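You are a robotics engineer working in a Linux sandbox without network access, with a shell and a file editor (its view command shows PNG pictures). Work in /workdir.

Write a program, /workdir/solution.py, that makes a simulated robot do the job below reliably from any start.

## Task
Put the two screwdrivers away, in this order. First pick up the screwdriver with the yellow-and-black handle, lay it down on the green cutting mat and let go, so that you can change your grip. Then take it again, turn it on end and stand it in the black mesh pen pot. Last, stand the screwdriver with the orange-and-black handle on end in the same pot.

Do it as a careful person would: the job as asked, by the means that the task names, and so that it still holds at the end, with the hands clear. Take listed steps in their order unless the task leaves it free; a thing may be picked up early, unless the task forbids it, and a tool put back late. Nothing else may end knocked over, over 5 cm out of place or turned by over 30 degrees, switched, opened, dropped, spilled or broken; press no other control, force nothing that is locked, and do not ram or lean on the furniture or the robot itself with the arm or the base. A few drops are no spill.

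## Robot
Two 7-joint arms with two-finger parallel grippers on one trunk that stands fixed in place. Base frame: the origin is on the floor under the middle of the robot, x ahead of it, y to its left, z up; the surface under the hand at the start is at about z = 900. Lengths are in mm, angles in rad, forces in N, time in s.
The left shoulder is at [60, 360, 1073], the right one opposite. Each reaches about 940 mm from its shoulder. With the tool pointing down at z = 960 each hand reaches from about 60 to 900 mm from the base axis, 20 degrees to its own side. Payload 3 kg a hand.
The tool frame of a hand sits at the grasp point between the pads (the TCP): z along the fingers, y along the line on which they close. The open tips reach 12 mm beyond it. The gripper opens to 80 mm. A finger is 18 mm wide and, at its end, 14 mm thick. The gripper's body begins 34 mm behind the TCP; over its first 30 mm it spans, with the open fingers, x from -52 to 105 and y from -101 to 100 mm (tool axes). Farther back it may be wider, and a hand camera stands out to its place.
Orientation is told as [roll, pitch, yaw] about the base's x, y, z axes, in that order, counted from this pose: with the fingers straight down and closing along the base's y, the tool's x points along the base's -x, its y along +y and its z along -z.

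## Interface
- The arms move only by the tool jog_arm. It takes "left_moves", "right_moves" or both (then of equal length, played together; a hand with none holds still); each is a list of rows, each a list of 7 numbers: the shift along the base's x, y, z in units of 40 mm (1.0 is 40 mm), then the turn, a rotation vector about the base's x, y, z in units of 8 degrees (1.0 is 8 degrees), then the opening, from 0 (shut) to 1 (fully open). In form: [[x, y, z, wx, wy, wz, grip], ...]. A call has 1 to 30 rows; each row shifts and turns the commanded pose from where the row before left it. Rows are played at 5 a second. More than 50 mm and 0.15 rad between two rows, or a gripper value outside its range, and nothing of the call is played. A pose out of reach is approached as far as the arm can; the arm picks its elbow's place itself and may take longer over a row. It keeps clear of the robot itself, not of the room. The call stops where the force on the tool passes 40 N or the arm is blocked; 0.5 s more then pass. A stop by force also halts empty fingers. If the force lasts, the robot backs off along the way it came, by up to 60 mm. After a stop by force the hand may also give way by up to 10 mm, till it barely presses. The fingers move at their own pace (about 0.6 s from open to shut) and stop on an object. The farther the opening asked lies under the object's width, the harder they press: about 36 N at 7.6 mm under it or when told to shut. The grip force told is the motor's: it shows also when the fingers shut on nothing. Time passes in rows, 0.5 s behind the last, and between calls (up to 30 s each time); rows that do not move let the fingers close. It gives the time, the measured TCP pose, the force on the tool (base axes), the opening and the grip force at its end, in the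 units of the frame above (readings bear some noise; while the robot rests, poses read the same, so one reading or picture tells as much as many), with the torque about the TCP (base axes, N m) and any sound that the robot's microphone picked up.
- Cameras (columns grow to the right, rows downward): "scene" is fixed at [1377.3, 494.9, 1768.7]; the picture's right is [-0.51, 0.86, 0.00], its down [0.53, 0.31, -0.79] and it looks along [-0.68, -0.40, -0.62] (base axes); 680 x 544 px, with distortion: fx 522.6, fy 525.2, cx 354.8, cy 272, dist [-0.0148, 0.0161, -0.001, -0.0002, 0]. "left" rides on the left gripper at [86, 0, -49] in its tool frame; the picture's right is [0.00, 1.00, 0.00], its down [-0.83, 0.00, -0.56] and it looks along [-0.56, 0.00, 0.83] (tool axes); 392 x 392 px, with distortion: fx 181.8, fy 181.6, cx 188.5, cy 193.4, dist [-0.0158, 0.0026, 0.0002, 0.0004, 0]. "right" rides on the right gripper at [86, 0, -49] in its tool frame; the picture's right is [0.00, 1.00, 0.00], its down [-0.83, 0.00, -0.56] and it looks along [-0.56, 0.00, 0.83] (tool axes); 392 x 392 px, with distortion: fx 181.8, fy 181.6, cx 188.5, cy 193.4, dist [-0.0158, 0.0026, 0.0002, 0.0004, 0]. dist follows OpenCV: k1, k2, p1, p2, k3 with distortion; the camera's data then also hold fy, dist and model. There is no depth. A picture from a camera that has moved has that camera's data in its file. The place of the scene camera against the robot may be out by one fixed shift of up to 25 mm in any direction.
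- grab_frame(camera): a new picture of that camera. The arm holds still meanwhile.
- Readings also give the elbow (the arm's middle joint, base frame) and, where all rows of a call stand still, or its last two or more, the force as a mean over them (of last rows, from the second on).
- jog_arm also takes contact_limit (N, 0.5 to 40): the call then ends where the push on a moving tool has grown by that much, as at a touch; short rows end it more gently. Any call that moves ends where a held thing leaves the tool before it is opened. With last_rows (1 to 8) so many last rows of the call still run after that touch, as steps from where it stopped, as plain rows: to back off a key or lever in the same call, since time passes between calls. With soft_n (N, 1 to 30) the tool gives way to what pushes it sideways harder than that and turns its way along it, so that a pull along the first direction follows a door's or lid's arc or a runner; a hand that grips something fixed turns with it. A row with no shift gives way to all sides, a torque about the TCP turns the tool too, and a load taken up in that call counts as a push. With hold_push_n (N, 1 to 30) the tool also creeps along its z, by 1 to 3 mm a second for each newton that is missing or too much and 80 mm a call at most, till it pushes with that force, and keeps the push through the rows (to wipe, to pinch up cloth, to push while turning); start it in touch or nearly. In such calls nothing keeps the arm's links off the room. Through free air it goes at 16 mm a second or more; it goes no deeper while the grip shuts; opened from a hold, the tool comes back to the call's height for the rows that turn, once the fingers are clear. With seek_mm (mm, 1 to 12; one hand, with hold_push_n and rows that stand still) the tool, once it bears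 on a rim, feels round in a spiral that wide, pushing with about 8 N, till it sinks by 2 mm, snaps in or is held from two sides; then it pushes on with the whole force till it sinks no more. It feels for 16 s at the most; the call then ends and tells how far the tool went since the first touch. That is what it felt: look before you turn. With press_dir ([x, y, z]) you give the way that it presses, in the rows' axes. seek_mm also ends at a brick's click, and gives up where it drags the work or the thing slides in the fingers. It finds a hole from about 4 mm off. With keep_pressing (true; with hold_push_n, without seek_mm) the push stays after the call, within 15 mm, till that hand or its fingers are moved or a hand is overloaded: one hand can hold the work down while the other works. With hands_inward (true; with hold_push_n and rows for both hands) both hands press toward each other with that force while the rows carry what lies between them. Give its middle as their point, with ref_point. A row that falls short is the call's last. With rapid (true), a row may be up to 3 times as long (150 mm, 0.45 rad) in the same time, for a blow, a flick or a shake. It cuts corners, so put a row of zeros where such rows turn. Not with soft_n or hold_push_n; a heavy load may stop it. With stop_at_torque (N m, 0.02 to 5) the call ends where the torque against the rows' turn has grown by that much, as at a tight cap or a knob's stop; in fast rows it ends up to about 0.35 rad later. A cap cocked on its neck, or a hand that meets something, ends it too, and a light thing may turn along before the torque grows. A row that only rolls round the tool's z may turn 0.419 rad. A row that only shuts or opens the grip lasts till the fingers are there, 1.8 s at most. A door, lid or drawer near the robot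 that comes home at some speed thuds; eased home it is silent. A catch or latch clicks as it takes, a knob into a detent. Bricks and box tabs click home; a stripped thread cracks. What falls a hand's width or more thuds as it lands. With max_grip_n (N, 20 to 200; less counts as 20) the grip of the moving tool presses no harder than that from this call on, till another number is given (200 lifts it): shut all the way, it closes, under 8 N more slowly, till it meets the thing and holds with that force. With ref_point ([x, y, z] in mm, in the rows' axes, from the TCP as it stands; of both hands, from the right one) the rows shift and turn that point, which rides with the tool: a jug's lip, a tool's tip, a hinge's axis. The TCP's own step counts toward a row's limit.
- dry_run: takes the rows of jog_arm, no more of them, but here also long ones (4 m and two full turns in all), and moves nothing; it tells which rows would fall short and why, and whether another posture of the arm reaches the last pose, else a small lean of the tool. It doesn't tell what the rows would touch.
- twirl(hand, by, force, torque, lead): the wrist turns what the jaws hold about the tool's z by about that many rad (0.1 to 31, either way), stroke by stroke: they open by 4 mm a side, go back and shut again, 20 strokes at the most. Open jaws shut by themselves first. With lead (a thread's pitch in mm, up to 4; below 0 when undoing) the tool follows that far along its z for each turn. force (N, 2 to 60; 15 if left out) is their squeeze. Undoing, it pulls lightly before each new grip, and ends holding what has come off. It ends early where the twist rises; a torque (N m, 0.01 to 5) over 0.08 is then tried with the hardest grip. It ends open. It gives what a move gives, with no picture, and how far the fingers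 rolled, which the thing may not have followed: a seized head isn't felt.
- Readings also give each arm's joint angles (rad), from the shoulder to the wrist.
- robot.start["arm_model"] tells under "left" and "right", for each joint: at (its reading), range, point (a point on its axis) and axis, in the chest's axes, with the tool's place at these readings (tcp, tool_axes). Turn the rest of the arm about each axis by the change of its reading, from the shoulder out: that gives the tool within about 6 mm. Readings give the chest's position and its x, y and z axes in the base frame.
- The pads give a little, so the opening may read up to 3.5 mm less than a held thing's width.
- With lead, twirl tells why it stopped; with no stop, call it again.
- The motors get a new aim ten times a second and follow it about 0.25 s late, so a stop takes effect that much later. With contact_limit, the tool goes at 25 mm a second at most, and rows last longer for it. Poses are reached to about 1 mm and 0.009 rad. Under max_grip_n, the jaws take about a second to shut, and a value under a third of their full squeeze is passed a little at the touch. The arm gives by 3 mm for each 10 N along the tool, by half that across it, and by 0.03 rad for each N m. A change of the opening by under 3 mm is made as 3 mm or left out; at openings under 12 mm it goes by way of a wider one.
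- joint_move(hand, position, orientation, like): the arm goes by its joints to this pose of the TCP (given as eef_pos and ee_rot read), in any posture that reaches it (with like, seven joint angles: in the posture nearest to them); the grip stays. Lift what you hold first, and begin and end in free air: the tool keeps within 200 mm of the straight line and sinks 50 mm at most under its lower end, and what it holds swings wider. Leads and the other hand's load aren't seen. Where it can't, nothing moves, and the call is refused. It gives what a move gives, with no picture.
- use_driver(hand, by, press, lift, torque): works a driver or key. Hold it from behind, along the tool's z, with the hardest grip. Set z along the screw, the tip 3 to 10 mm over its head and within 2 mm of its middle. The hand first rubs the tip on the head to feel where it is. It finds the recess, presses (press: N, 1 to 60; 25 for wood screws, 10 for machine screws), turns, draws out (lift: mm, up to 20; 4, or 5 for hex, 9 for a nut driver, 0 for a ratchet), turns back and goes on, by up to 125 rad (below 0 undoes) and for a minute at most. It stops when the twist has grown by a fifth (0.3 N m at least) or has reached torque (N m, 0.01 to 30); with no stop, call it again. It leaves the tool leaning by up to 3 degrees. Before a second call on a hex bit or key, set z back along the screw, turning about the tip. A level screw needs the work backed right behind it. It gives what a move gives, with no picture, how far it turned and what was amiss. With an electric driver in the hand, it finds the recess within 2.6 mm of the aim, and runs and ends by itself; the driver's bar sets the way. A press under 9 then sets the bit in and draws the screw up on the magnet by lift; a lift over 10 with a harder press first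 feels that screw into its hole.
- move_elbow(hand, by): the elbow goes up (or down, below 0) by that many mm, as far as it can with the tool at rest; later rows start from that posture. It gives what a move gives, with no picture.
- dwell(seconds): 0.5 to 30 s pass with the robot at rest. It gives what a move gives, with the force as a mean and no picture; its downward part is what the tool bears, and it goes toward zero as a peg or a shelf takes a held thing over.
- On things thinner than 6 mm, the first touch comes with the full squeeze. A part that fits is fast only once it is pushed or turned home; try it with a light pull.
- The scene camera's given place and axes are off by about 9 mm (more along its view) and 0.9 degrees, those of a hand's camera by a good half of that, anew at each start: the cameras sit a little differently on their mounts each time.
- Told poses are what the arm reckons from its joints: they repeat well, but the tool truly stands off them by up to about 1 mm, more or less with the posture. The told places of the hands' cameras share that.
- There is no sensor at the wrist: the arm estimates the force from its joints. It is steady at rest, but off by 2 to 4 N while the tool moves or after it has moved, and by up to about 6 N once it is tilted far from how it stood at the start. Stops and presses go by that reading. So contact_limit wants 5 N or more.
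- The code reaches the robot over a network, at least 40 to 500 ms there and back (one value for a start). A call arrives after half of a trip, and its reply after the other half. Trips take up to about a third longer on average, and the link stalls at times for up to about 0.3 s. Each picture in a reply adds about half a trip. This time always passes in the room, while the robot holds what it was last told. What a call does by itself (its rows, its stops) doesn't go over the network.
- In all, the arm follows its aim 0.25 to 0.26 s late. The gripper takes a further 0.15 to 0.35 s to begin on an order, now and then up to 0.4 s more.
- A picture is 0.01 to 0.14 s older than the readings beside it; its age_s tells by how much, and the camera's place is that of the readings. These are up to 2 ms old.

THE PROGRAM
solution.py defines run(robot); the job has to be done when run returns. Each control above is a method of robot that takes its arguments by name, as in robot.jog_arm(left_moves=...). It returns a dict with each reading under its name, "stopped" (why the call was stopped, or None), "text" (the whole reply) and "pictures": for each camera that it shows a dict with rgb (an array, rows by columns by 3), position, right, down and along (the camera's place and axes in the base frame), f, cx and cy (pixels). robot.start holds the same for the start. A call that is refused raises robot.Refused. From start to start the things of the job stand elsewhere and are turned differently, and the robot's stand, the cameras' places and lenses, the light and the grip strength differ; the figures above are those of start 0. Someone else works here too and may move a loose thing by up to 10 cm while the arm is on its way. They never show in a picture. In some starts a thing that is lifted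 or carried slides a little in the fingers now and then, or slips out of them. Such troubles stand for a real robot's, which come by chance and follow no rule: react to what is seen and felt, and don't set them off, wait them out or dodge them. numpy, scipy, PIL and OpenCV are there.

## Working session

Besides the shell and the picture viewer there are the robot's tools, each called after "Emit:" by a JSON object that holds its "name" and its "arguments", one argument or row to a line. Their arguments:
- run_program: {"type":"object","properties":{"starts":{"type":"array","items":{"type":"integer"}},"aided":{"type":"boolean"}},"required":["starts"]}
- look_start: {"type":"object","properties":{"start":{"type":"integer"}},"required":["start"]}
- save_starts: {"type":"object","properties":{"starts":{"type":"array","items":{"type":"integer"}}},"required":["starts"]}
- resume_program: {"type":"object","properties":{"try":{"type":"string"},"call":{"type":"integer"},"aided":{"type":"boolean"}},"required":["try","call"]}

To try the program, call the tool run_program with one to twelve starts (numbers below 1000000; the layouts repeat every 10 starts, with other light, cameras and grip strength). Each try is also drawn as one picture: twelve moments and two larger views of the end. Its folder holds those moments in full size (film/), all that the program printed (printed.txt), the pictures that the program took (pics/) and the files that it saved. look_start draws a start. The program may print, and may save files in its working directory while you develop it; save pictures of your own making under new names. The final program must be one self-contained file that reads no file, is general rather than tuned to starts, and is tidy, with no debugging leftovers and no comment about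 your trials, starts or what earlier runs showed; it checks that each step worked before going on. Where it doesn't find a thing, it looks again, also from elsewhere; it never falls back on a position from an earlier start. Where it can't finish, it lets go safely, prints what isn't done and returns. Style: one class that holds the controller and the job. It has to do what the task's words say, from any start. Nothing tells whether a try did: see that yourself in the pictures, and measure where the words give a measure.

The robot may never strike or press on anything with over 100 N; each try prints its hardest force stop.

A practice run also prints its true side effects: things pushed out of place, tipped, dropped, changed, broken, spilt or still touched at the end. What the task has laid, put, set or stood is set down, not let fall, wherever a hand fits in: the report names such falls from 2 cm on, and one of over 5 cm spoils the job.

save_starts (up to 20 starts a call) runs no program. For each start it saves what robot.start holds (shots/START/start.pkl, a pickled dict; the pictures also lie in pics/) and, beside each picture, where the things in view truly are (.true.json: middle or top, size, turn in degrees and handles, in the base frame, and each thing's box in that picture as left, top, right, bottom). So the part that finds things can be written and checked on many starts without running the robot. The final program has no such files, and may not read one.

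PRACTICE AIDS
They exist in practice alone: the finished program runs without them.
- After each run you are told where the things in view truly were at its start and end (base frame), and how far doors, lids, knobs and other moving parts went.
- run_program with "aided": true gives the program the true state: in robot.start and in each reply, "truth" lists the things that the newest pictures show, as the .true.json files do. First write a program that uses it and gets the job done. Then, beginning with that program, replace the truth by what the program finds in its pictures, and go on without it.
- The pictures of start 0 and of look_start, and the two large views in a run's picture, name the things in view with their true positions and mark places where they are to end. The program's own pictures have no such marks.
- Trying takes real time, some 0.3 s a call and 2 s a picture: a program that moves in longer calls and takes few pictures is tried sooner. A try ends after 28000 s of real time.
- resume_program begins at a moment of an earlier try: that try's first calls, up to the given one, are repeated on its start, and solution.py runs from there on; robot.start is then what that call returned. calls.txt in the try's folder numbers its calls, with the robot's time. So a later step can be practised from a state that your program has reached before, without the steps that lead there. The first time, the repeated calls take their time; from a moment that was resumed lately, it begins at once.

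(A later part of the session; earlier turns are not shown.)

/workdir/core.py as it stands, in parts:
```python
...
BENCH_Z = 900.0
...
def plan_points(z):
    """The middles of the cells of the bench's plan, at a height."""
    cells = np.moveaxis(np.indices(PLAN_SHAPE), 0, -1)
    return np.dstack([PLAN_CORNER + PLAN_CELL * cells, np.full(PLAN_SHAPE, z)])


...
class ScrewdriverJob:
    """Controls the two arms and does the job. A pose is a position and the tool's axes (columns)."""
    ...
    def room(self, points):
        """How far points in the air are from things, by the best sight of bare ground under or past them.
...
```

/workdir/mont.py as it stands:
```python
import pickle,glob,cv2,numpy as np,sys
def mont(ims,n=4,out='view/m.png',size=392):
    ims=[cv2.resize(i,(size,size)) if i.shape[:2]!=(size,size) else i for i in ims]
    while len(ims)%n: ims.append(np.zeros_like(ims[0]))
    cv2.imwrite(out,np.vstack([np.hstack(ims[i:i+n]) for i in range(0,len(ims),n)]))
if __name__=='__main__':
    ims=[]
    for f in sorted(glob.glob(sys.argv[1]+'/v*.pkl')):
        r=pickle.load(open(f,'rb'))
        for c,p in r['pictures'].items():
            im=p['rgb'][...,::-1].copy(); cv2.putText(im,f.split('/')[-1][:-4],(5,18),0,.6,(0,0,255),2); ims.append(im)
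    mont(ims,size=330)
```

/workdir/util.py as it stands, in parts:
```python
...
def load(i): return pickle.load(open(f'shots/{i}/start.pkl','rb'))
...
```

```bash
cd /workdir; grep -v "^    fit\|^see_pot\|^see_lying" runs/011_start14/log.txt | cut -c1-190 | sed -n 22,175p
```

```text
survey() -> None [2.9s]
  jog 24 left n30  t 43.4 at [430.9, 204.9, 1119.2] w 79.9 g 0.1 F [1.1, -2.1, 2.0] q7 -0.867  
  jog 25 left n4  t 44.9 at [435.2, 222.7, 1120.1] w 79.9 g 0.0 F [1.2, -1.2, 1.1] q7 -1.304  
PIC v09 left call 26 yellow butt [419.6, 116.8, 915.0] way [0.12, 0.99, 0.0] orange butt [358.6, -441.2, 915.0] way [0.42, 0.91, 0.0] pot [355.0, -115.0, 949.0] tilt 0
choose_grip(left,yellow) -> (58.00,0.00,1) [0.0s]
  jog 28 left n6  t 47.5 at [427.0, 176.2, 996.9] w 58.1 g 0.0 F [-0.2, -0.1, 3.7] q7 -1.211  
PIC v10 left call 29 yellow butt [419.6, 116.8, 915.0] way [0.12, 0.99, 0.0] orange butt [358.6, -441.2, 915.0] way [0.42, 0.91, 0.0] pot [355.0, -115.0, 949.0] tilt 0
still_there(yellow,left) -> {butt=[420.5, 119.2, 915.5] way=[0.13, 0.99, 0.0] match=0.83 black=0.98} [0.0s]
  jog 30 left n1  t 48.6 at [428.4, 177.2, 987.1] w 58.1 g 0.0 F [-0.8, -0.2, 3.8] q7 -1.216  
  jog 31 left n16 6.0 t 52.5 at [428.8, 176.5, 916.3] w 58.1 g 0.0 F [-0.4, -0.3, 2.1] q7 -1.232  
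PIC v11 left call 32 yellow butt [449.5, 189.6, 915.0] way [0.1, 0.99, 0.0] orange butt [358.6, -441.2, 915.0] way [0.42, 0.91, 0.0] pot [355.0, -115.0, 949.0] tilt 0
still_there(yellow,left) -> None [0.1s]
  jog 33 left n4  t 54.3 at [428.5, 177.4, 1060.2] w 58.1 g 0.2 F [0.4, 0.0, 1.0] q7 -1.223  
  jog 34 left n2  t 55.5 at [434.3, 224.6, 1119.8] w 58.1 g 0.0 F [-1.4, -0.5, 0.9] q7 -1.304  
  jog 35 left n1  t 56.7 at [433.9, 225.1, 1120.5] w 79.9 g 0.0 F [-1.3, -0.7, 0.4] q7 -1.302  
PIC v12 left call 36 yellow butt [449.5, 189.6, 915.0] way [0.1, 0.99, 0.0] orange butt [358.6, -441.2, 915.0] way [0.42, 0.91, 0.0] pot [355.0, -115.0, 949.0] tilt 0
  jog 37 left n2  t 58.3 at [461.6, 297.3, 1120.1] w 79.9 g 0.1 F [0.0, -0.1, 1.2] q7 -1.435  
PIC v13 left call 38 yellow butt [449.5, 189.6, 915.0] way [0.1, 0.99, 0.0] orange butt [358.6, -441.2, 915.0] way [0.42, 0.91, 0.0] pot [355.0, -115.0, 949.0] tilt 0
choose_grip(left,yellow) -> (58.00,0.00,1) [0.0s]
  jog 40 left n6  t 60.9 at [455.8, 249.7, 996.3] w 58.1 g 0.0 F [0.5, -0.1, 2.5] q7 -1.358  
PIC v14 left call 41 yellow butt [449.5, 189.6, 915.0] way [0.1, 0.99, 0.0] orange butt [358.6, -441.2, 915.0] way [0.42, 0.91, 0.0] pot [355.0, -115.0, 949.0] tilt 0
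still_there(yellow,left) -> {butt=[450.2, 192.3, 915.5] way=[0.12, 0.99, 0.0] match=0.83 black=0.98} [0.0s]
  jog 42 left n1  t 61.9 at [456.9, 249.7, 987.0] w 58.1 g 0.1 F [0.7, -0.5, 1.8] q7 -1.361  
  jog 43 left n16 6.0 t 65.8 at [456.4, 249.9, 917.1] w 58.1 g 0.1 F [0.3, 0.7, 2.5] q7 -1.368  
PIC v15 left call 44 yellow butt [449.5, 189.6, 915.0] way [0.1, 0.99, 0.0] orange butt [358.6, -441.2, 915.0] way [0.42, 0.91, 0.0] pot [355.0, -115.0, 949.0] tilt 0
still_there(yellow,left) -> {butt=[449.7, 194.7, 915.5] way=[0.13, 0.99, 0.0] match=0.86 black=0.99} [0.0s]
  jog 45 left n1  t 68.0 at [456.5, 249.9, 917.3] w 32.3 g 39.0 F [-0.8, 0.8, 5.4] q7 -1.368  
pick_up(yellow) -> left [1.3s]
choose_spot(left) -> ([524.0, 558.0, 920.3],arr) [0.1s]
  jog 48 left n3  t 69.8 at [456.6, 249.4, 964.3] w 32.3 g 38.8 F [0.3, -0.3, -0.2] q7 -1.356  
  jog 49 left n26  t 75.6 at [524.1, 558.9, 964.7] w 32.0 g 37.0 F [-0.5, -0.8, 1.3] q7 1.147  
carry(left) -> None [0.0s]
  jog 50 left n11 6.0 t 78.6 at [524.0, 558.6, 921.2] w 31.0 g 33.9 F [-1.0, 0.5, 2.7] q7 1.127 stopped in row 11 (left hand): the force on the tool changed by as much as was asked; the comm
  jog 51 left n1  t 79.8 at [524.0, 558.5, 921.2] w 57.1 g 0.1 F [-0.9, -0.1, 2.8] q7 1.127  
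  jog 52 left n5  t 81.5 at [523.8, 558.2, 1020.2] w 57.1 g 0.0 F [1.2, 0.2, -0.3] q7 1.183  
  jog 53 left n1  t 82.3 at [524.5, 558.7, 1060.0] w 57.1 g 0.0 F [-1.0, -0.8, 0.0] q7 1.194  
  jog 54 left n2  t 83.4 at [524.3, 508.7, 1120.3] w 57.1 g 0.0 F [-1.5, -0.3, 2.5] q7 1.306  
  jog 55 left n1  t 84.6 at [524.1, 508.7, 1120.1] w 79.9 g 0.1 F [-1.4, -0.7, 2.4] q7 1.304  
PIC v16 left call 56 yellow butt [528.0, 619.0, 918.0] way [0.0, -1.0, 0.0] orange butt [358.6, -441.2, 915.0] way [0.42, 0.91, 0.0] pot [355.0, -115.0, 949.0] tilt 0
lay_on_mat RAISED RuntimeError('the yellow screwdriver does not lie on the mat')
  jog 57 left n13  t 88.5 at [379.5, 499.7, 1250.7] w 79.9 g 0.0 F [0.2, -0.6, 1.4] q7 -0.157  
stand_back() -> None [0.0s]
recover() -> None [0.0s]
  jog 58 left n13  t 91.9 at [527.7, 511.9, 1119.5] w 79.9 g 0.1 F [-0.5, -1.2, 2.2] q7 1.283  
PIC v17 left call 59 yellow butt [528.0, 619.0, 918.0] way [0.0, -1.0, 0.0] orange butt [358.6, -441.2, 915.0] way [0.42, 0.91, 0.0] pot [355.0, -115.0, 949.0] tilt 0
choose_grip(left,yellow) -> (58.00,0.00,1) [0.0s]
  jog 61 left n6  t 94.6 at [528.8, 560.2, 999.8] w 58.1 g 0.0 F [-0.2, -0.7, 1.9] q7 1.175  
PIC v18 left call 62 yellow butt [528.0, 619.0, 918.0] way [0.0, -1.0, 0.0] orange butt [358.6, -441.2, 915.0] way [0.42, 0.91, 0.0] pot [355.0, -115.0, 949.0] tilt 0
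still_there(yellow,left) -> {butt=[528.0, 617.4, 918.5] way=[-0.0, -1.0, 0.0] match=0.79 black=0.99} [0.0s]
  jog 63 left n1  t 95.7 at [528.3, 558.8, 989.9] w 58.1 g 0.1 F [0.9, -1.1, 2.0] q7 1.175  
  jog 64 left n16 6.0 t 99.6 at [528.1, 559.5, 918.9] w 58.1 g 0.0 F [0.4, 0.5, 2.8] q7 1.126  
PIC v19 left call 65 yellow butt [528.0, 619.0, 918.0] way [0.0, -1.0, 0.0] orange butt [358.6, -441.2, 915.0] way [0.42, 0.91, 0.0] pot [355.0, -115.0, 949.0] tilt 0
still_there(yellow,left) -> {butt=[529.1, 615.3, 918.5] way=[-0.02, -1.0, 0.0] match=0.85 black=0.98} [0.0s]
  jog 66 left n1  t 101.6 at [528.3, 559.5, 919.1] w 32.3 g 38.7 F [0.6, 0.6, 3.0] q7 1.126  
pick_up(yellow) -> left [0.5s]
choose_spot(left) -> ([588.0, 542.1, 919.1],arr) [0.1s]
  jog 69 left n3  t 103.3 at [528.1, 559.2, 965.2] w 32.3 g 39.1 F [0.7, -0.4, 0.7] q7 1.154  
  jog 70 left n3  t 104.6 at [587.8, 541.8, 964.7] w 32.3 g 38.8 F [-1.2, 0.7, -1.5] q7 1.199  
carry(left) -> None [0.0s]
  jog 71 left n12 6.0 t 107.1 at [588.9, 542.7, 934.5] w 32.3 g 38.6 F [0.8, 0.4, 2.2] q7 1.183 stopped in row 9 (left hand): the force on the tool changed by as much as was asked; the comma
  jog 72 left n5 6.0 t 108.2 at [588.8, 542.2, 934.9] w 32.3 g 38.9 F [2.2, 0.2, 3.1] q7 1.19 stopped in row 2 (left hand): the force on the tool changed by as much as was asked; the command
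  jog 73 left n5 10.0 t 109.6 at [588.9, 542.2, 934.4] w 32.3 g 38.8 F [-0.5, -1.5, 3.8] q7 1.18 stopped in row 3 (left hand): the force on the tool changed by as much as was asked; the comm
  jog 74 left n5 10.0 t 111.0 at [589.1, 542.2, 934.6] w 32.3 g 38.5 F [0.7, -1.9, 3.3] q7 1.183 stopped in row 3 (left hand): the force on the tool changed by as much as was asked; the comm
  jog 75 left n1  t 112.2 at [588.8, 542.3, 934.7] w 57.4 g 0.1 F [1.9, -1.5, 3.8] q7 1.187  
  jog 76 left n5  t 113.8 at [588.1, 542.5, 1018.6] w 57.4 g 0.0 F [1.6, 0.7, 1.9] q7 1.216  
  jog 77 left n2  t 114.9 at [588.2, 542.6, 1061.1] w 57.4 g 0.0 F [0.6, 0.1, 0.5] q7 1.227  
  jog 78 left n2  t 116.0 at [588.7, 493.2, 1120.2] w 57.4 g 0.1 F [0.1, 0.6, 1.4] q7 1.333  
  jog 79 left n1  t 117.2 at [588.7, 492.9, 1119.9] w 79.9 g 0.0 F [-0.4, 0.5, 1.7] q7 1.332  
PIC v20 left call 80 yellow butt [581.0, 604.0, 918.0] way [0.0, -1.0, 0.0] orange butt [358.6, -441.2, 915.0] way [0.42, 0.91, 0.0] pot [355.0, -115.0, 949.0] tilt 0
lay_on_mat(yellow) -> None [1.2s]
PIC v21 left call 81 yellow butt [581.0, 604.0, 918.0] way [0.0, -1.0, 0.0] orange butt [358.6, -441.2, 915.0] way [0.42, 0.91, 0.0] pot [355.0, -115.0, 949.0] tilt 0
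choose_grip(left,yellow) -> (160.00,0.21,1) [0.0s]
  jog 83 left n6  t 120.5 at [584.6, 443.1, 998.9] w 58.1 g 0.0 F [0.5, -1.1, 2.0] q7 1.667  
PIC v22 left call 84 yellow butt [581.0, 604.0, 918.0] way [0.0, -1.0, 0.0] orange butt [358.6, -441.2, 915.0] way [0.42, 0.91, 0.0] pot [355.0, -115.0, 949.0] tilt 0
still_there(yellow,left) -> {butt=[579.5, 602.1, 918.5] way=[0.03, -1.0, 0.0] match=0.78 black=0.95} [0.0s]
  jog 85 left n1  t 121.5 at [583.7, 441.9, 990.8] w 58.1 g 0.0 F [0.5, 0.2, 2.9] q7 1.672  
  jog 86 left n16 6.0 t 125.6 at [584.3, 442.3, 924.5] w 58.1 g 0.0 F [0.2, 0.4, 2.5] q7 1.703 stopped in row 16 (left hand): the force on the tool changed by as much as was asked; the comma
  jog 87 left n2 6.0 t 127.0 at [584.0, 442.1, 924.6] w 58.1 g 0.1 F [1.9, 1.2, 3.6] q7 1.703 stopped in row 2 (left hand): the force on the tool changed by as much as was asked; the command
  jog 88 left n4  t 128.4 at [583.3, 441.3, 1060.0] w 58.1 g 0.1 F [-1.9, 1.3, 0.5] q7 1.634  
  jog 89 left n3  t 129.8 at [582.4, 496.0, 1119.8] w 58.1 g 0.0 F [-1.3, 0.8, 2.1] q7 1.354  
  jog 90 left n1  t 130.8 at [582.3, 496.0, 1120.2] w 79.9 g 0.1 F [-1.4, 0.7, 2.1] q7 1.354  
PIC v23 left call 91 yellow butt [581.0, 604.0, 918.0] way [0.0, -1.0, 0.0] orange butt [358.6, -441.2, 915.0] way [0.42, 0.91, 0.0] pot [355.0, -115.0, 949.0] tilt 0
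choose_grip(left,yellow) -> (160.00,0.21,1) [0.0s]
  jog 93 left n6  t 133.5 at [584.8, 442.3, 999.5] w 58.1 g 0.1 F [0.4, 1.4, 1.8] q7 1.667  
PIC v24 left call 94 yellow butt [581.0, 604.0, 918.0] way [0.0, -1.0, 0.0] orange butt [358.6, -441.2, 915.0] way [0.42, 0.91, 0.0] pot [355.0, -115.0, 949.0] tilt 0
still_there(yellow,left) -> {butt=[580.1, 602.2, 918.5] way=[0.02, -1.0, 0.0] match=0.78 black=0.95} [0.0s]
  jog 95 left n1  t 134.6 at [583.5, 442.7, 990.7] w 58.1 g 0.0 F [-0.8, 1.7, 2.5] q7 1.662  
  jog 96 left n16 6.0 t 138.9 at [583.9, 442.7, 924.4] w 58.1 g 0.0 F [-0.5, 1.6, 2.1] q7 1.693 stopped in row 16 (left hand): the force on the tool changed by as much as was asked; the comm
  jog 97 left n2 6.0 t 140.1 at [583.6, 442.6, 924.6] w 58.1 g 0.0 F [0.0, 0.4, 1.1] q7 1.696 stopped in row 2 (left hand): the force on the tool changed by as much as was asked; the command
  jog 98 left n4  t 141.6 at [582.7, 442.9, 1060.0] w 58.1 g 0.0 F [0.0, -0.3, 0.9] q7 1.627  
  jog 99 left n2  t 142.8 at [583.1, 495.3, 1120.1] w 58.1 g 0.0 F [-0.9, 0.6, 1.8] q7 1.347  
  jog 100 left n1  t 144.0 at [583.2, 495.2, 1120.1] w 79.9 g 0.1 F [-1.8, 1.0, 2.3] q7 1.342  
PIC v25 left call 101 yellow butt [581.0, 604.0, 918.0] way [0.0, -1.0, 0.0] orange butt [358.6, -441.2, 915.0] way [0.42, 0.91, 0.0] pot [355.0, -115.0, 949.0] tilt 0
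choose_grip(left,yellow) -> (160.00,0.21,1) [0.0s]
  jog 103 left n6  t 146.7 at [584.8, 443.2, 999.4] w 58.1 g 0.0 F [-0.4, 1.7, 1.9] q7 1.684  
PIC v26 left call 104 yellow butt [581.0, 604.0, 918.0] way [0.0, -1.0, 0.0] orange butt [358.6, -441.2, 915.0] way [0.42, 0.91, 0.0] pot [355.0, -115.0, 949.0] tilt 0
still_there(yellow,left) -> {butt=[580.4, 602.2, 918.5] way=[0.01, -1.0, 0.0] match=0.78 black=0.95} [0.0s]
  jog 105 left n1  t 147.8 at [582.2, 442.6, 990.0] w 58.1 g 0.1 F [1.2, 1.3, 1.7] q7 1.649  
  jog 106 left n16 6.0 t 151.8 at [582.6, 442.7, 925.4] w 58.1 g 0.0 F [0.4, 1.1, 0.7] q7 1.7 stopped in row 16 (left hand): the force on the tool changed by as much as was asked; the comman
  jog 107 left n2 6.0 t 153.0 at [582.6, 442.0, 924.6] w 58.1 g 0.1 F [0.8, 1.2, 2.0] q7 1.693 stopped in row 2 (left hand): the force on the tool changed by as much as was asked; the comman
  jog 108 left n4  t 154.5 at [582.1, 441.9, 1060.3] w 58.1 g 0.2 F [0.4, 1.6, 1.3] q7 1.621  
  jog 109 left n3  t 155.7 at [581.9, 495.8, 1120.0] w 58.1 g 0.1 F [-0.5, -2.0, 0.4] q7 1.328  
  jog 110 left n1  t 156.9 at [581.8, 496.0, 1119.8] w 79.9 g 0.0 F [-0.4, -1.8, 0.8] q7 1.332  
PIC v27 left call 111 yellow butt [581.0, 604.0, 918.0] way [0.0, -1.0, 0.0] orange butt [358.6, -441.2, 915.0] way [0.42, 0.91, 0.0] pot [355.0, -115.0, 949.0] tilt 0
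choose_grip(left,yellow) -> (160.00,0.21,1) [0.0s]
  jog 113 left n6  t 159.6 at [585.8, 442.5, 999.6] w 58.1 g 0.2 F [0.5, 1.0, 2.5] q7 1.682  
PIC v28 left call 114 yellow butt [581.0, 604.0, 918.0] way [0.0, -1.0, 0.0] orange butt [358.6, -441.2, 915.0] way [0.42, 0.91, 0.0] pot [355.0, -115.0, 949.0] tilt 0
still_there(yellow,left) -> {butt=[580.3, 601.8, 918.5] way=[0.02, -1.0, 0.0] match=0.78 black=0.94} [0.0s]
  jog 115 left n1  t 160.7 at [583.1, 441.7, 990.5] w 58.1 g 0.1 F [0.4, 0.1, 2.6] q7 1.665  
  jog 116 left n16 6.0 t 164.7 at [582.8, 442.0, 925.0] w 58.1 g 0.0 F [-0.6, 2.3, 3.0] q7 1.696 stopped in row 16 (left hand): the force on the tool changed by as much as was asked; the com
  jog 117 left n2 6.0 t 165.9 at [583.6, 441.5, 924.1] w 58.1 g 0.1 F [0.4, 1.1, 2.8] q7 1.684 stopped in row 2 (left hand): the force on the tool changed by as much as was asked; the comman
  jog 118 left n4  t 167.4 at [582.9, 441.7, 1059.7] w 58.1 g 0.0 F [1.1, 1.4, 1.5] q7 1.616  
  jog 119 left n3  t 168.6 at [581.6, 494.0, 1120.2] w 58.1 g 0.0 F [0.4, 0.0, 1.1] q7 1.346  
  jog 120 left n1  t 169.7 at [581.6, 494.9, 1120.6] w 79.9 g 0.0 F [0.1, 0.2, 0.8] q7 1.346  
PIC v29 left call 121 yellow butt [581.0, 604.0, 918.0] way [0.0, -1.0, 0.0] orange butt [358.6, -441.2, 915.0] way [0.42, 0.91, 0.0] pot [355.0, -115.0, 949.0] tilt 0
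choose_grip(left,yellow) -> (160.00,0.21,1) [0.0s]
  jog 123 left n6  t 172.4 at [584.3, 443.5, 1000.4] w 58.1 g 0.1 F [0.8, 1.4, 3.4] q7 1.672  
PIC v30 left call 124 yellow butt [581.0, 604.0, 918.0] way [0.0, -1.0, 0.0] orange butt [358.6, -441.2, 915.0] way [0.42, 0.91, 0.0] pot [355.0, -115.0, 949.0] tilt 0
still_there(yellow,left) -> {butt=[580.4, 601.6, 918.5] way=[0.02, -1.0, 0.0] match=0.78 black=0.94} [0.0s]
  jog 125 left n1  t 173.6 at [583.4, 441.9, 988.9] w 58.1 g 0.1 F [-0.6, 1.5, 2.7] q7 1.662  
  jog 126 left n16 6.0 t 177.9 at [583.8, 441.8, 924.5] w 58.1 g 0.0 F [-0.7, 0.8, 1.6] q7 1.686 stopped in row 16 (left hand): the force on the tool changed by as much as was asked; the com
  jog 127 left n2 6.0 t 179.1 at [583.6, 441.5, 925.0] w 58.1 g 0.1 F [-0.5, 0.2, 2.5] q7 1.696 stopped in row 2 (left hand): the force on the tool changed by as much as was asked; the comma
pick_up RAISED RuntimeError('the yellow screwdriver could not be gripped')
stand_in_pot RAISED RuntimeError('the yellow screwdriver could not be gripped')
  jog 128 left n1  t 180.5 at [583.6, 441.5, 925.2] w 79.9 g 0.0 F [-0.9, 0.5, 2.6] q7 1.7  
  jog 129 left n4  t 182.0 at [583.7, 441.9, 1059.6] w 79.9 g 0.0 F [-0.2, 1.2, 1.2] q7 1.625  
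  jog 130 left n14  t 185.6 at [379.4, 500.2, 1250.2] w 79.9 g 0.0 F [-1.0, -0.3, 0.9] q7 -0.127  
stand_back() -> None [0.0s]
  jog 131 left n7  t 187.6 at [513.6, 299.4, 1241.0] w 79.9 g 0.0 F [-0.3, 2.8, 2.5] q7 0.105  
PIC v31 left call 132 yellow butt [581.0, 604.0, 918.0] way [0.0, -1.0, 0.0] orange butt [358.6, -441.2, 915.0] way [0.42, 0.91, 0.0] pot [355.0, -115.0, 949.0] tilt 0
  jog 133 left n7  t 189.9 at [380.6, 500.0, 1249.4] w 79.9 g 0.1 F [3.2, -1.1, 2.9] q7 -0.131  
  jog 134 right n7  t 192.7 at [513.3, -301.2, 1242.5] w 79.9 g 0.0 F [0.0, 0.7, -0.7] q7 0.106  
PIC v32 right call 135 yellow butt [581.0, 604.0, 918.0] way [0.0, -1.0, 0.0] orange butt [358.6, -441.2, 915.0] way [0.42, 0.91, 0.0] pot [355.0, -115.0, 949.0] tilt 0
  jog 136 left n21  t 197.8 at [405.4, 80.1, 1109.9] w 79.9 g 0.1 F [1.5, -0.6, 1.4] q7 0.864  
PIC v33 left call 137 yellow butt [581.0, 604.0, 918.0] way [0.0, -1.0, 0.0] orange butt [358.6, -441.2, 915.0] way [0.42, 0.91, 0.0] pot [355.0, -115.0, 949.0] tilt 0
  jog 138 right n16  t 202.7 at [409.3, -304.3, 1108.9] w 79.9 g 0.1 F [-1.6, -2.3, -2.0] q7 0.74  
PIC v34 right call 139 yellow butt [581.0, 604.0, 918.0] way [0.0, -1.0, 0.0] orange butt [358.6, -441.2, 915.0] way [0.42, 0.91, 0.0] pot [355.0, -115.0, 949.0] tilt 0
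see_standing(yellow) -> None [0.0s]
see_standing(orange) -> None [0.0s]
look_into_pot() -> None [0.4s]
recover() -> None [0.4s]
  jog 140 right n21  t 207.8 at [379.9, -499.1, 1249.3] w 79.9 g 0.0 F [1.8, 0.6, -1.4] q7 -0.154  
  jog 141 left n13  t 211.1 at [582.1, 495.1, 1119.8] w 79.9 g 0.1 F [0.0, 0.2, 1.2] q7 1.333  
PIC v35 left call 142 yellow butt [581.0, 604.0, 918.0] way [0.0, -1.0, 0.0] orange butt [358.6, -441.2, 915.0] way [0.42, 0.91, 0.0] pot [355.0, -115.0, 949.0] tilt 0
choose_grip(left,yellow) -> (160.00,0.21,1) [0.0s]
  jog 144 left n6  t 213.9 at [584.7, 442.8, 999.4] w 58.1 g 0.0 F [1.1, 3.1, 1.1] q7 1.677  
PIC v36 left call 145 yellow butt [581.0, 604.0, 918.0] way [0.0, -1.0, 0.0] orange butt [358.6, -441.2, 915.0] way [0.42, 0.91, 0.0] pot [355.0, -115.0, 949.0] tilt 0
still_there(yellow,left) -> {butt=[578.9, 601.8, 918.5] way=[0.03, -1.0, 0.0] match=0.78 black=0.95} [0.0s]
  jog 146 left n1  t 215.0 at [584.6, 442.2, 990.6] w 58.1 g 0.1 F [-1.6, 2.6, 2.0] q7 1.682  
  jog 147 left n16 6.0 t 219.0 at [584.4, 441.8, 925.0] w 58.1 g 0.0 F [0.2, 2.0, 2.4] q7 1.723 stopped in row 16 (left hand): the force on the tool changed by as much as was asked; the comm
  jog 148 left n2 6.0 t 220.2 at [584.6, 441.5, 924.6] w 58.1 g 0.0 F [0.6, 1.3, 3.5] q7 1.716 stopped in row 2 (left hand): the force on the tool changed by as much as was asked; the comman
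  jog 149 left n4  t 221.7 at [583.9, 441.6, 1060.3] w 58.1 g 0.1 F [-1.0, 1.4, 0.1] q7 1.632  
  jog 150 left n3  t 222.9 at [583.1, 495.1, 1119.1] w 58.1 g 0.1 F [0.4, -0.4, 2.5] q7 1.353  
  jog 151 left n1  t 224.2 at [582.5, 495.2, 1119.4] w 79.9 g 0.1 F [0.3, 0.0, 2.0] q7 1.361  
```

View /workdir/runs/011_start14/film.png

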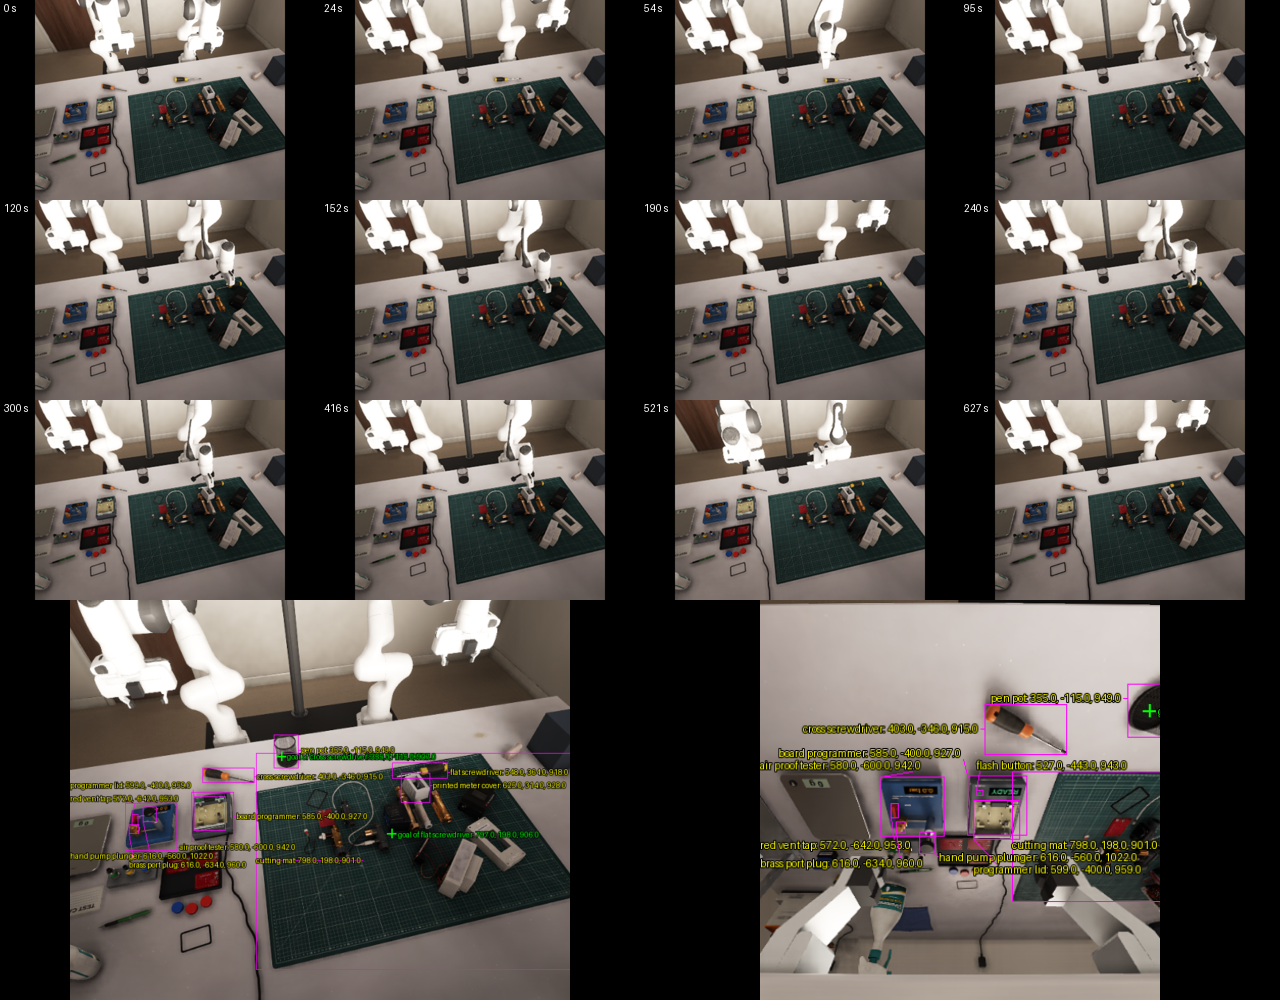

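```bash
cd /workdir && ls runs/011_start14/state*; cat > dbg12.py <<'E'
from dbg5 import *
import sys
def planimg(j):
    p=j.plan; room=j.room(plan_points(BENCH_Z+50))
    a=np.dstack([p.bare_mat>0,p.mat>0,p.bare>0]).astype(np.uint8)*np.uint8([120,120,120])
    b=cv2.applyColorMap(np.uint8(np.clip(room+50,0,100)*2.55),cv2.COLORMAP_JET)
    out=[]
    for im in (a,b):
        im=cv2.resize(im[::-1,::-1],None,fx=2,fy=2,interpolation=cv2.INTER_NEAREST); out.append(im)
    return np.hstack(out)
if __name__=='__main__':
    ims=[]
    for f in sys.argv[1:]:
        j=ScrewdriverJob(R); vars(j).update(pickle.load(open(f,'rb'))); ims.append(planimg(j))
    vs=[np.hstack([np.uint8(np.clip(v.rgb[...,::-1]*200,0,255))]) for v in j.plan.views if v.camera=='left'][-4:]
    gs=[np.uint8(np.dstack([v.pale*255,v.green*255,0*v.green])) for v in j.plan.views if v.camera=='left'][-4:]
    W=ims[0].shape[1]
    for row in (vs,gs):
        r=np.hstack(row); ims.append(cv2.resize(r,(W,int(r.shape[0]*W/r.shape[1]))))
    cv2.imwrite('view/m.png',np.vstack(ims))
E
python3 dbg12.py runs/011_start14/state_choose_spot_4*.pkl runs/011_start14/state_choose_spot_6*.pkl
```

```text
runs/011_start14/state_choose_spot_46.pkl
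runs/011_start14/state_choose_spot_67.pkl
runs/011_start14/state_survey_23.pkl
runs/011_start14/state_turn_on_end_169.pkl
```

View /workdir/view/m.png

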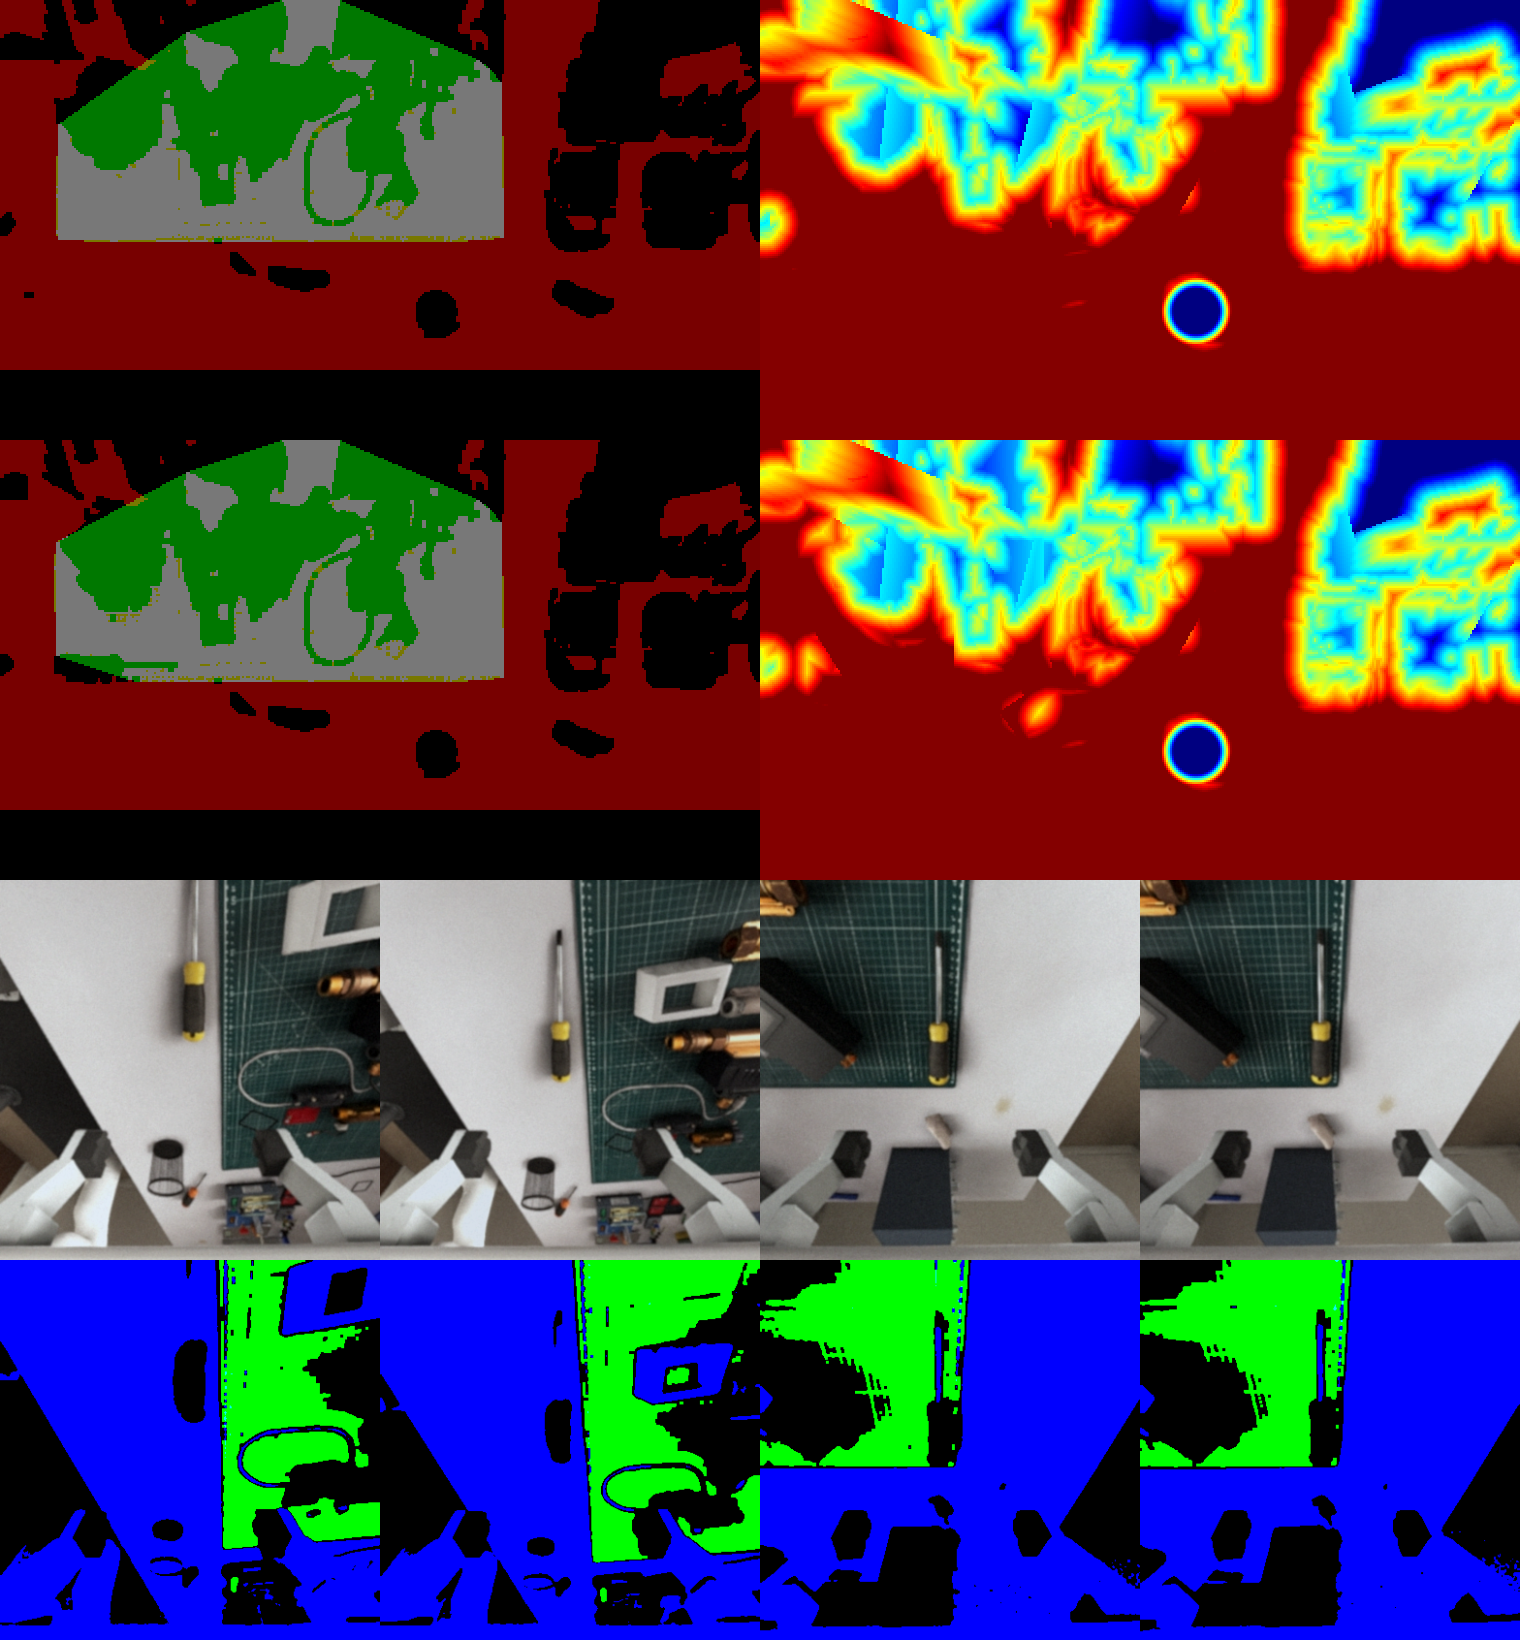

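```bash
cd /workdir && grep -v "^    fit\|^see_pot\|^see_lying" runs/011_start14/log.txt | cut -c1-170 | awk '/^pick_up\(yellow\)/{n++} n>=3' | sed -n '1,12p;30,62p'; grep "choose_grip\|10.0 t\|6.0 t" runs/011_start14/log.txt | cut -c1-100 | tail -12
```

```text
pick_up(yellow) -> left [1.9s]
  jog 172 left n3  t 248.6 at [582.4, 457.8, 965.2] w 5.0 g 38.9 F [1.4, 0.3, 0.9] q7 1.648  
  jog 173 left n16  t 250.8 at [529.9, 296.3, 965.2] w 0.0 g 30.0 F [0.1, 1.7, 2.5] q7 1.97 stopped in row 9 (left hand): the held thing left the tool; the commanded pose
carry RAISED RuntimeError('the yellow screwdriver slipped out of the fingers')
turn_on_end RAISED RuntimeError('the yellow screwdriver slipped out of the fingers')
stand_in_pot RAISED RuntimeError('the yellow screwdriver slipped out of the fingers')
  jog 174 left n1  t 252.3 at [530.1, 296.3, 965.7] w 79.9 g 0.1 F [0.0, 2.4, 3.8] q7 1.969  
  jog 175 left n3  t 253.7 at [529.5, 296.7, 1059.5] w 79.9 g 0.0 F [0.7, 2.5, 0.5] q7 1.894  
  jog 176 left n14  t 257.1 at [380.2, 499.6, 1249.3] w 79.9 g 0.0 F [1.1, 0.1, 1.0] q7 -0.075  
stand_back() -> None [0.0s]
  jog 177 left n7  t 259.2 at [513.3, 299.7, 1241.6] w 79.9 g 0.1 F [0.2, 0.3, 2.2] q7 0.089  
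PIC v42 left call 178 yellow butt [548.0, 474.0, 918.0] way [0.0, -1.0, 0.0] orange butt [358.6, -441.2, 915.0] way [0.42, 0.91, 0.0] pot [355.0, -115.0, 949.0] tilt 0
  jog 192 left n6  t 286.4 at [548.5, 329.2, 999.1] w 58.1 g 0.1 F [0.1, 0.8, 3.3] q7 1.852  
PIC v48 left call 193 yellow butt [548.0, 474.0, 918.0] way [0.0, -1.0, 0.0] orange butt [358.6, -441.2, 915.0] way [0.42, 0.91, 0.0] pot [355.0, -115.0, 949.0] tilt 0
still_there(yellow,left) -> {butt=[549.8, 472.3, 918.5] way=[-0.02, -1.0, 0.0] match=0.76 black=0.96} [0.0s]
  jog 194 left n1  t 287.5 at [546.4, 327.1, 991.1] w 58.1 g 0.0 F [0.5, 1.9, 2.8] q7 1.855  
  jog 195 left n16 6.0 t 289.6 at [546.9, 326.9, 967.1] w 58.1 g 0.1 F [1.3, 1.8, 4.5] q7 1.869 stopped in row 7 (left hand): the force on the tool changed by as much as 
  jog 196 left n11 6.0 t 290.8 at [547.1, 326.9, 967.1] w 58.1 g 0.1 F [0.4, 2.0, 3.3] q7 1.869 stopped in row 2 (left hand): the force on the tool changed by as much as 
  jog 197 left n3  t 292.0 at [546.0, 327.1, 1059.6] w 58.1 g 0.0 F [1.9, 1.4, 1.7] q7 1.791  
  jog 198 left n2  t 293.0 at [548.0, 365.3, 1120.2] w 58.1 g 0.0 F [0.6, 0.5, 2.0] q7 1.541  
  jog 199 left n1  t 294.2 at [547.7, 365.6, 1120.1] w 79.9 g 0.0 F [0.4, 0.0, 2.3] q7 1.543  
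PIC v49 left call 200 yellow butt [548.0, 474.0, 918.0] way [0.0, -1.0, 0.0] orange butt [358.6, -441.2, 915.0] way [0.42, 0.91, 0.0] pot [355.0, -115.0, 949.0] tilt 0
choose_grip(left,yellow) -> (145.00,0.21,1) [0.0s]
  jog 202 left n6  t 297.0 at [548.5, 328.3, 999.5] w 58.1 g 0.0 F [-0.6, 1.6, 0.8] q7 1.836  
PIC v50 left call 203 yellow butt [548.0, 474.0, 918.0] way [0.0, -1.0, 0.0] orange butt [358.6, -441.2, 915.0] way [0.42, 0.91, 0.0] pot [355.0, -115.0, 949.0] tilt 0
still_there(yellow,left) -> {butt=[549.4, 472.4, 918.5] way=[-0.02, -1.0, 0.0] match=0.74 black=0.96} [0.0s]
  jog 204 left n1  t 298.3 at [546.4, 327.2, 990.4] w 58.1 g 0.3 F [0.5, 1.2, 1.4] q7 1.847  
  jog 205 left n16 6.0 t 300.3 at [546.3, 327.0, 967.3] w 58.1 g 0.1 F [-0.3, 2.3, 1.9] q7 1.869 stopped in row 7 (left hand): the force on the tool changed by as much as
  jog 206 left n11 6.0 t 301.4 at [546.6, 326.9, 967.2] w 58.1 g 0.0 F [0.4, 2.7, 1.6] q7 1.869 stopped in row 2 (left hand): the force on the tool changed by as much as 
  jog 207 left n3  t 302.7 at [545.9, 327.3, 1059.9] w 58.1 g 0.0 F [-0.1, 0.7, 2.2] q7 1.791  
  jog 208 left n2  t 303.8 at [547.5, 365.0, 1119.7] w 58.1 g 0.0 F [-0.2, -0.2, 2.3] q7 1.541  
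  jog 209 left n1  t 305.0 at [547.2, 365.4, 1119.6] w 79.9 g 0.0 F [0.4, 0.3, 2.3] q7 1.545  
PIC v51 left call 210 yellow butt [548.0, 474.0, 918.0] way [0.0, -1.0, 0.0] orange butt [358.6, -441.2, 915.0] way [0.42, 0.91, 0.0] pot [355.0, -115.0, 949.0] tilt 0
choose_grip(left,yellow) -> (145.00,0.21,1) [0.0s]
  jog 212 left n6  t 308.0 at [547.0, 328.5, 1000.4] w 58.1 g 0.0 F [-0.4, 1.5, 1.9] q7 1.838  
PIC v52 left call 213 yellow butt [548.0, 474.0, 918.0] way [0.0, -1.0, 0.0] orange butt [358.6, -441.2, 915.0] way [0.42, 0.91, 0.0] pot [355.0, -115.0, 949.0] tilt 0
still_there(yellow,left) -> {butt=[548.7, 472.4, 918.5] way=[-0.01, -1.0, 0.0] match=0.74 black=0.96} [0.0s]
  jog 214 left n1  t 309.1 at [547.0, 327.7, 989.9] w 58.1 g 0.0 F [-0.4, 2.6, 1.6] q7 1.847  
  jog 215 left n16 6.0 t 311.1 at [547.7, 327.2, 967.3] w 58.1 g 0.1 F [-1.7, 1.0, 2.8] q7 1.878 stopped in row 7 (left hand): the force on the tool changed by as much as
  jog 216 left n11 6.0 t 312.2 at [547.9, 327.1, 967.2] w 58.1 g 0.1 F [-0.4, 0.5, 1.7] q7 1.878 stopped in row 2 (left hand): the force on the tool changed by as much as
  jog 217 left n3  t 313.5 at [547.3, 327.4, 1060.1] w 58.1 g 0.0 F [0.2, 0.2, 1.2] q7 1.799  
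  jog 218 left n2  t 314.5 at [548.0, 365.0, 1119.8] w 58.1 g 0.1 F [0.9, 0.8, 3.2] q7 1.545  
  jog 219 left n1  t 315.8 at [548.1, 365.5, 1120.1] w 79.9 g 0.0 F [0.1, 1.0, 2.9] q7 1.548  
PIC v53 left call 220 yellow butt [548.0, 474.0, 918.0] way [0.0, -1.0, 0.0] orange butt [358.6, -441.2, 915.0] way [0.42, 0.91, 0.0] pot [355.0, -115.0, 949.0] tilt 0
choose_grip(left,yellow) -> (145.00,0.21,1) [0.0s]
choose_grip(left,yellow) -> (145.00,0.21,1) [0.0s]
  jog 388 left n16 6.0 t 552.7 at [546.3, 328.1, 967.1] w 57.8 g 0.1 F [0.9, 2.2, 4.7] q7 1.861 stop
  jog 389 left n11 6.0 t 553.9 at [546.7, 328.0, 967.3] w 58.1 g 0.1 F [0.8, 1.4, 4.2] q7 1.859 stop
choose_grip(left,yellow) -> (145.00,0.21,1) [0.0s]
  jog 398 left n16 6.0 t 565.4 at [545.7, 328.5, 967.2] w 58.1 g 0.1 F [-0.7, 3.4, 1.9] q7 1.859 sto
  jog 399 left n11 6.0 t 566.5 at [545.6, 328.5, 967.1] w 57.8 g 0.0 F [-2.3, 2.5, 2.6] q7 1.862 sto
choose_grip(left,yellow) -> (145.00,0.21,1) [0.0s]
  jog 408 left n16 6.0 t 576.5 at [547.1, 327.3, 967.2] w 58.1 g 0.2 F [-0.8, 1.5, 2.8] q7 1.866 sto
  jog 409 left n11 6.0 t 577.6 at [547.0, 327.1, 967.2] w 57.8 g 0.1 F [-1.8, 1.1, 2.7] q7 1.874 sto
choose_grip(left,yellow) -> (145.00,0.21,1) [0.0s]
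  jog 418 left n16 6.0 t 587.7 at [547.2, 328.7, 967.0] w 57.8 g 0.0 F [-0.6, 1.4, 5.9] q7 1.873 sto
  jog 419 left n11 6.0 t 588.9 at [547.3, 328.6, 966.9] w 57.8 g 0.1 F [0.2, 1.3, 5.6] q7 1.876 stop
```

```bash
cd /workdir && python3 - <<'E'
import pickle,cv2,numpy as np,glob
fs=sorted(glob.glob('runs/011_start14/v*_left.pkl'),key=lambda f:int(f.split('/v')[1].split('_')[0]))
sel=[f for f in fs if int(f.split('/v')[1].split('_')[0]) in (21,22,46,47,48,49,50,51)]
print(sel)
ims=[cv2.resize(pickle.load(open(f,'rb'))['pictures']['left']['rgb'][...,::-1],None,fx=1,fy=1) for f in sel][:8]
while len(ims)<8: ims.append(ims[0]*0)
cv2.imwrite('view/m.png',np.vstack([np.hstack(ims[:4]),np.hstack(ims[4:])]))
E
python3 - <<'E'
import json,glob
t=json.load(open(glob.glob('/workdir/shots/4/pics/*scene.true.json')[0]))
for x in (t if isinstance(t,list) else t.get('things',t)):
    c=x.get('centre') or x.get('middle') or x.get('top')
    if c and c[0]<800 and abs(c[1])<720: print(x['name'],c,x.get('size'),x.get('yaw'))
E
```

```text
['runs/011_start14/v21_left.pkl', 'runs/011_start14/v22_left.pkl', 'runs/011_start14/v46_left.pkl', 'runs/011_start14/v47_left.pkl', 'runs/011_start14/v48_left.pkl', 'runs/011_start14/v49_left.pkl', 'runs/011_start14/v50_left.pkl', 'runs/011_start14/v51_left.pkl']
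flat screwdriver [433.0, 226.0, 915.0] [214.0, 34.0, 31.0] 83.0
cutting mat [798.0, 198.0, 901.0] [900.0, 608.0, 3.0] -90.0
pen pot [355.0, -115.0, 949.0] [80.0, 80.0, 98.0] 101.0
cross screwdriver [403.0, -346.0, 915.0] [204.0, 34.0, 31.0] 65.0
programmer lid [599.0, -400.0, 959.0] None None
display lens [578.0, -38.0, 904.0] [80.0, 54.0, 2.0] 145.0
board programmer [585.0, -400.0, 927.0] [124.0, 160.0, 55.0] -90.0
flash button [527.0, -443.0, 943.0] None None
brass check valve [655.0, 250.0, 925.0] [45.0, 35.0, 72.0] 96.0
four-pin plug [717.0, -99.0, 905.0] [4.0, 11.0, 27.0] 20.0
circuit board [671.0, -25.0, 906.0] [70.0, 51.0, 7.0] 0.0
printed meter cover [615.0, 323.0, 928.0] [87.0, 64.0, 51.0] 2.0
white probe lead [644.0, 86.0, 905.0] None None
grey printed turbine body [681.0, 42.0, 921.0] [36.0, 44.0, 100.0] 97.0
flow meter [738.0, 216.0, 932.0] [58.0, 96.0, 120.0] 62.0
white pressure sensor [753.0, -49.0, 922.0] [24.0, 23.0, 30.0] 0.0
```

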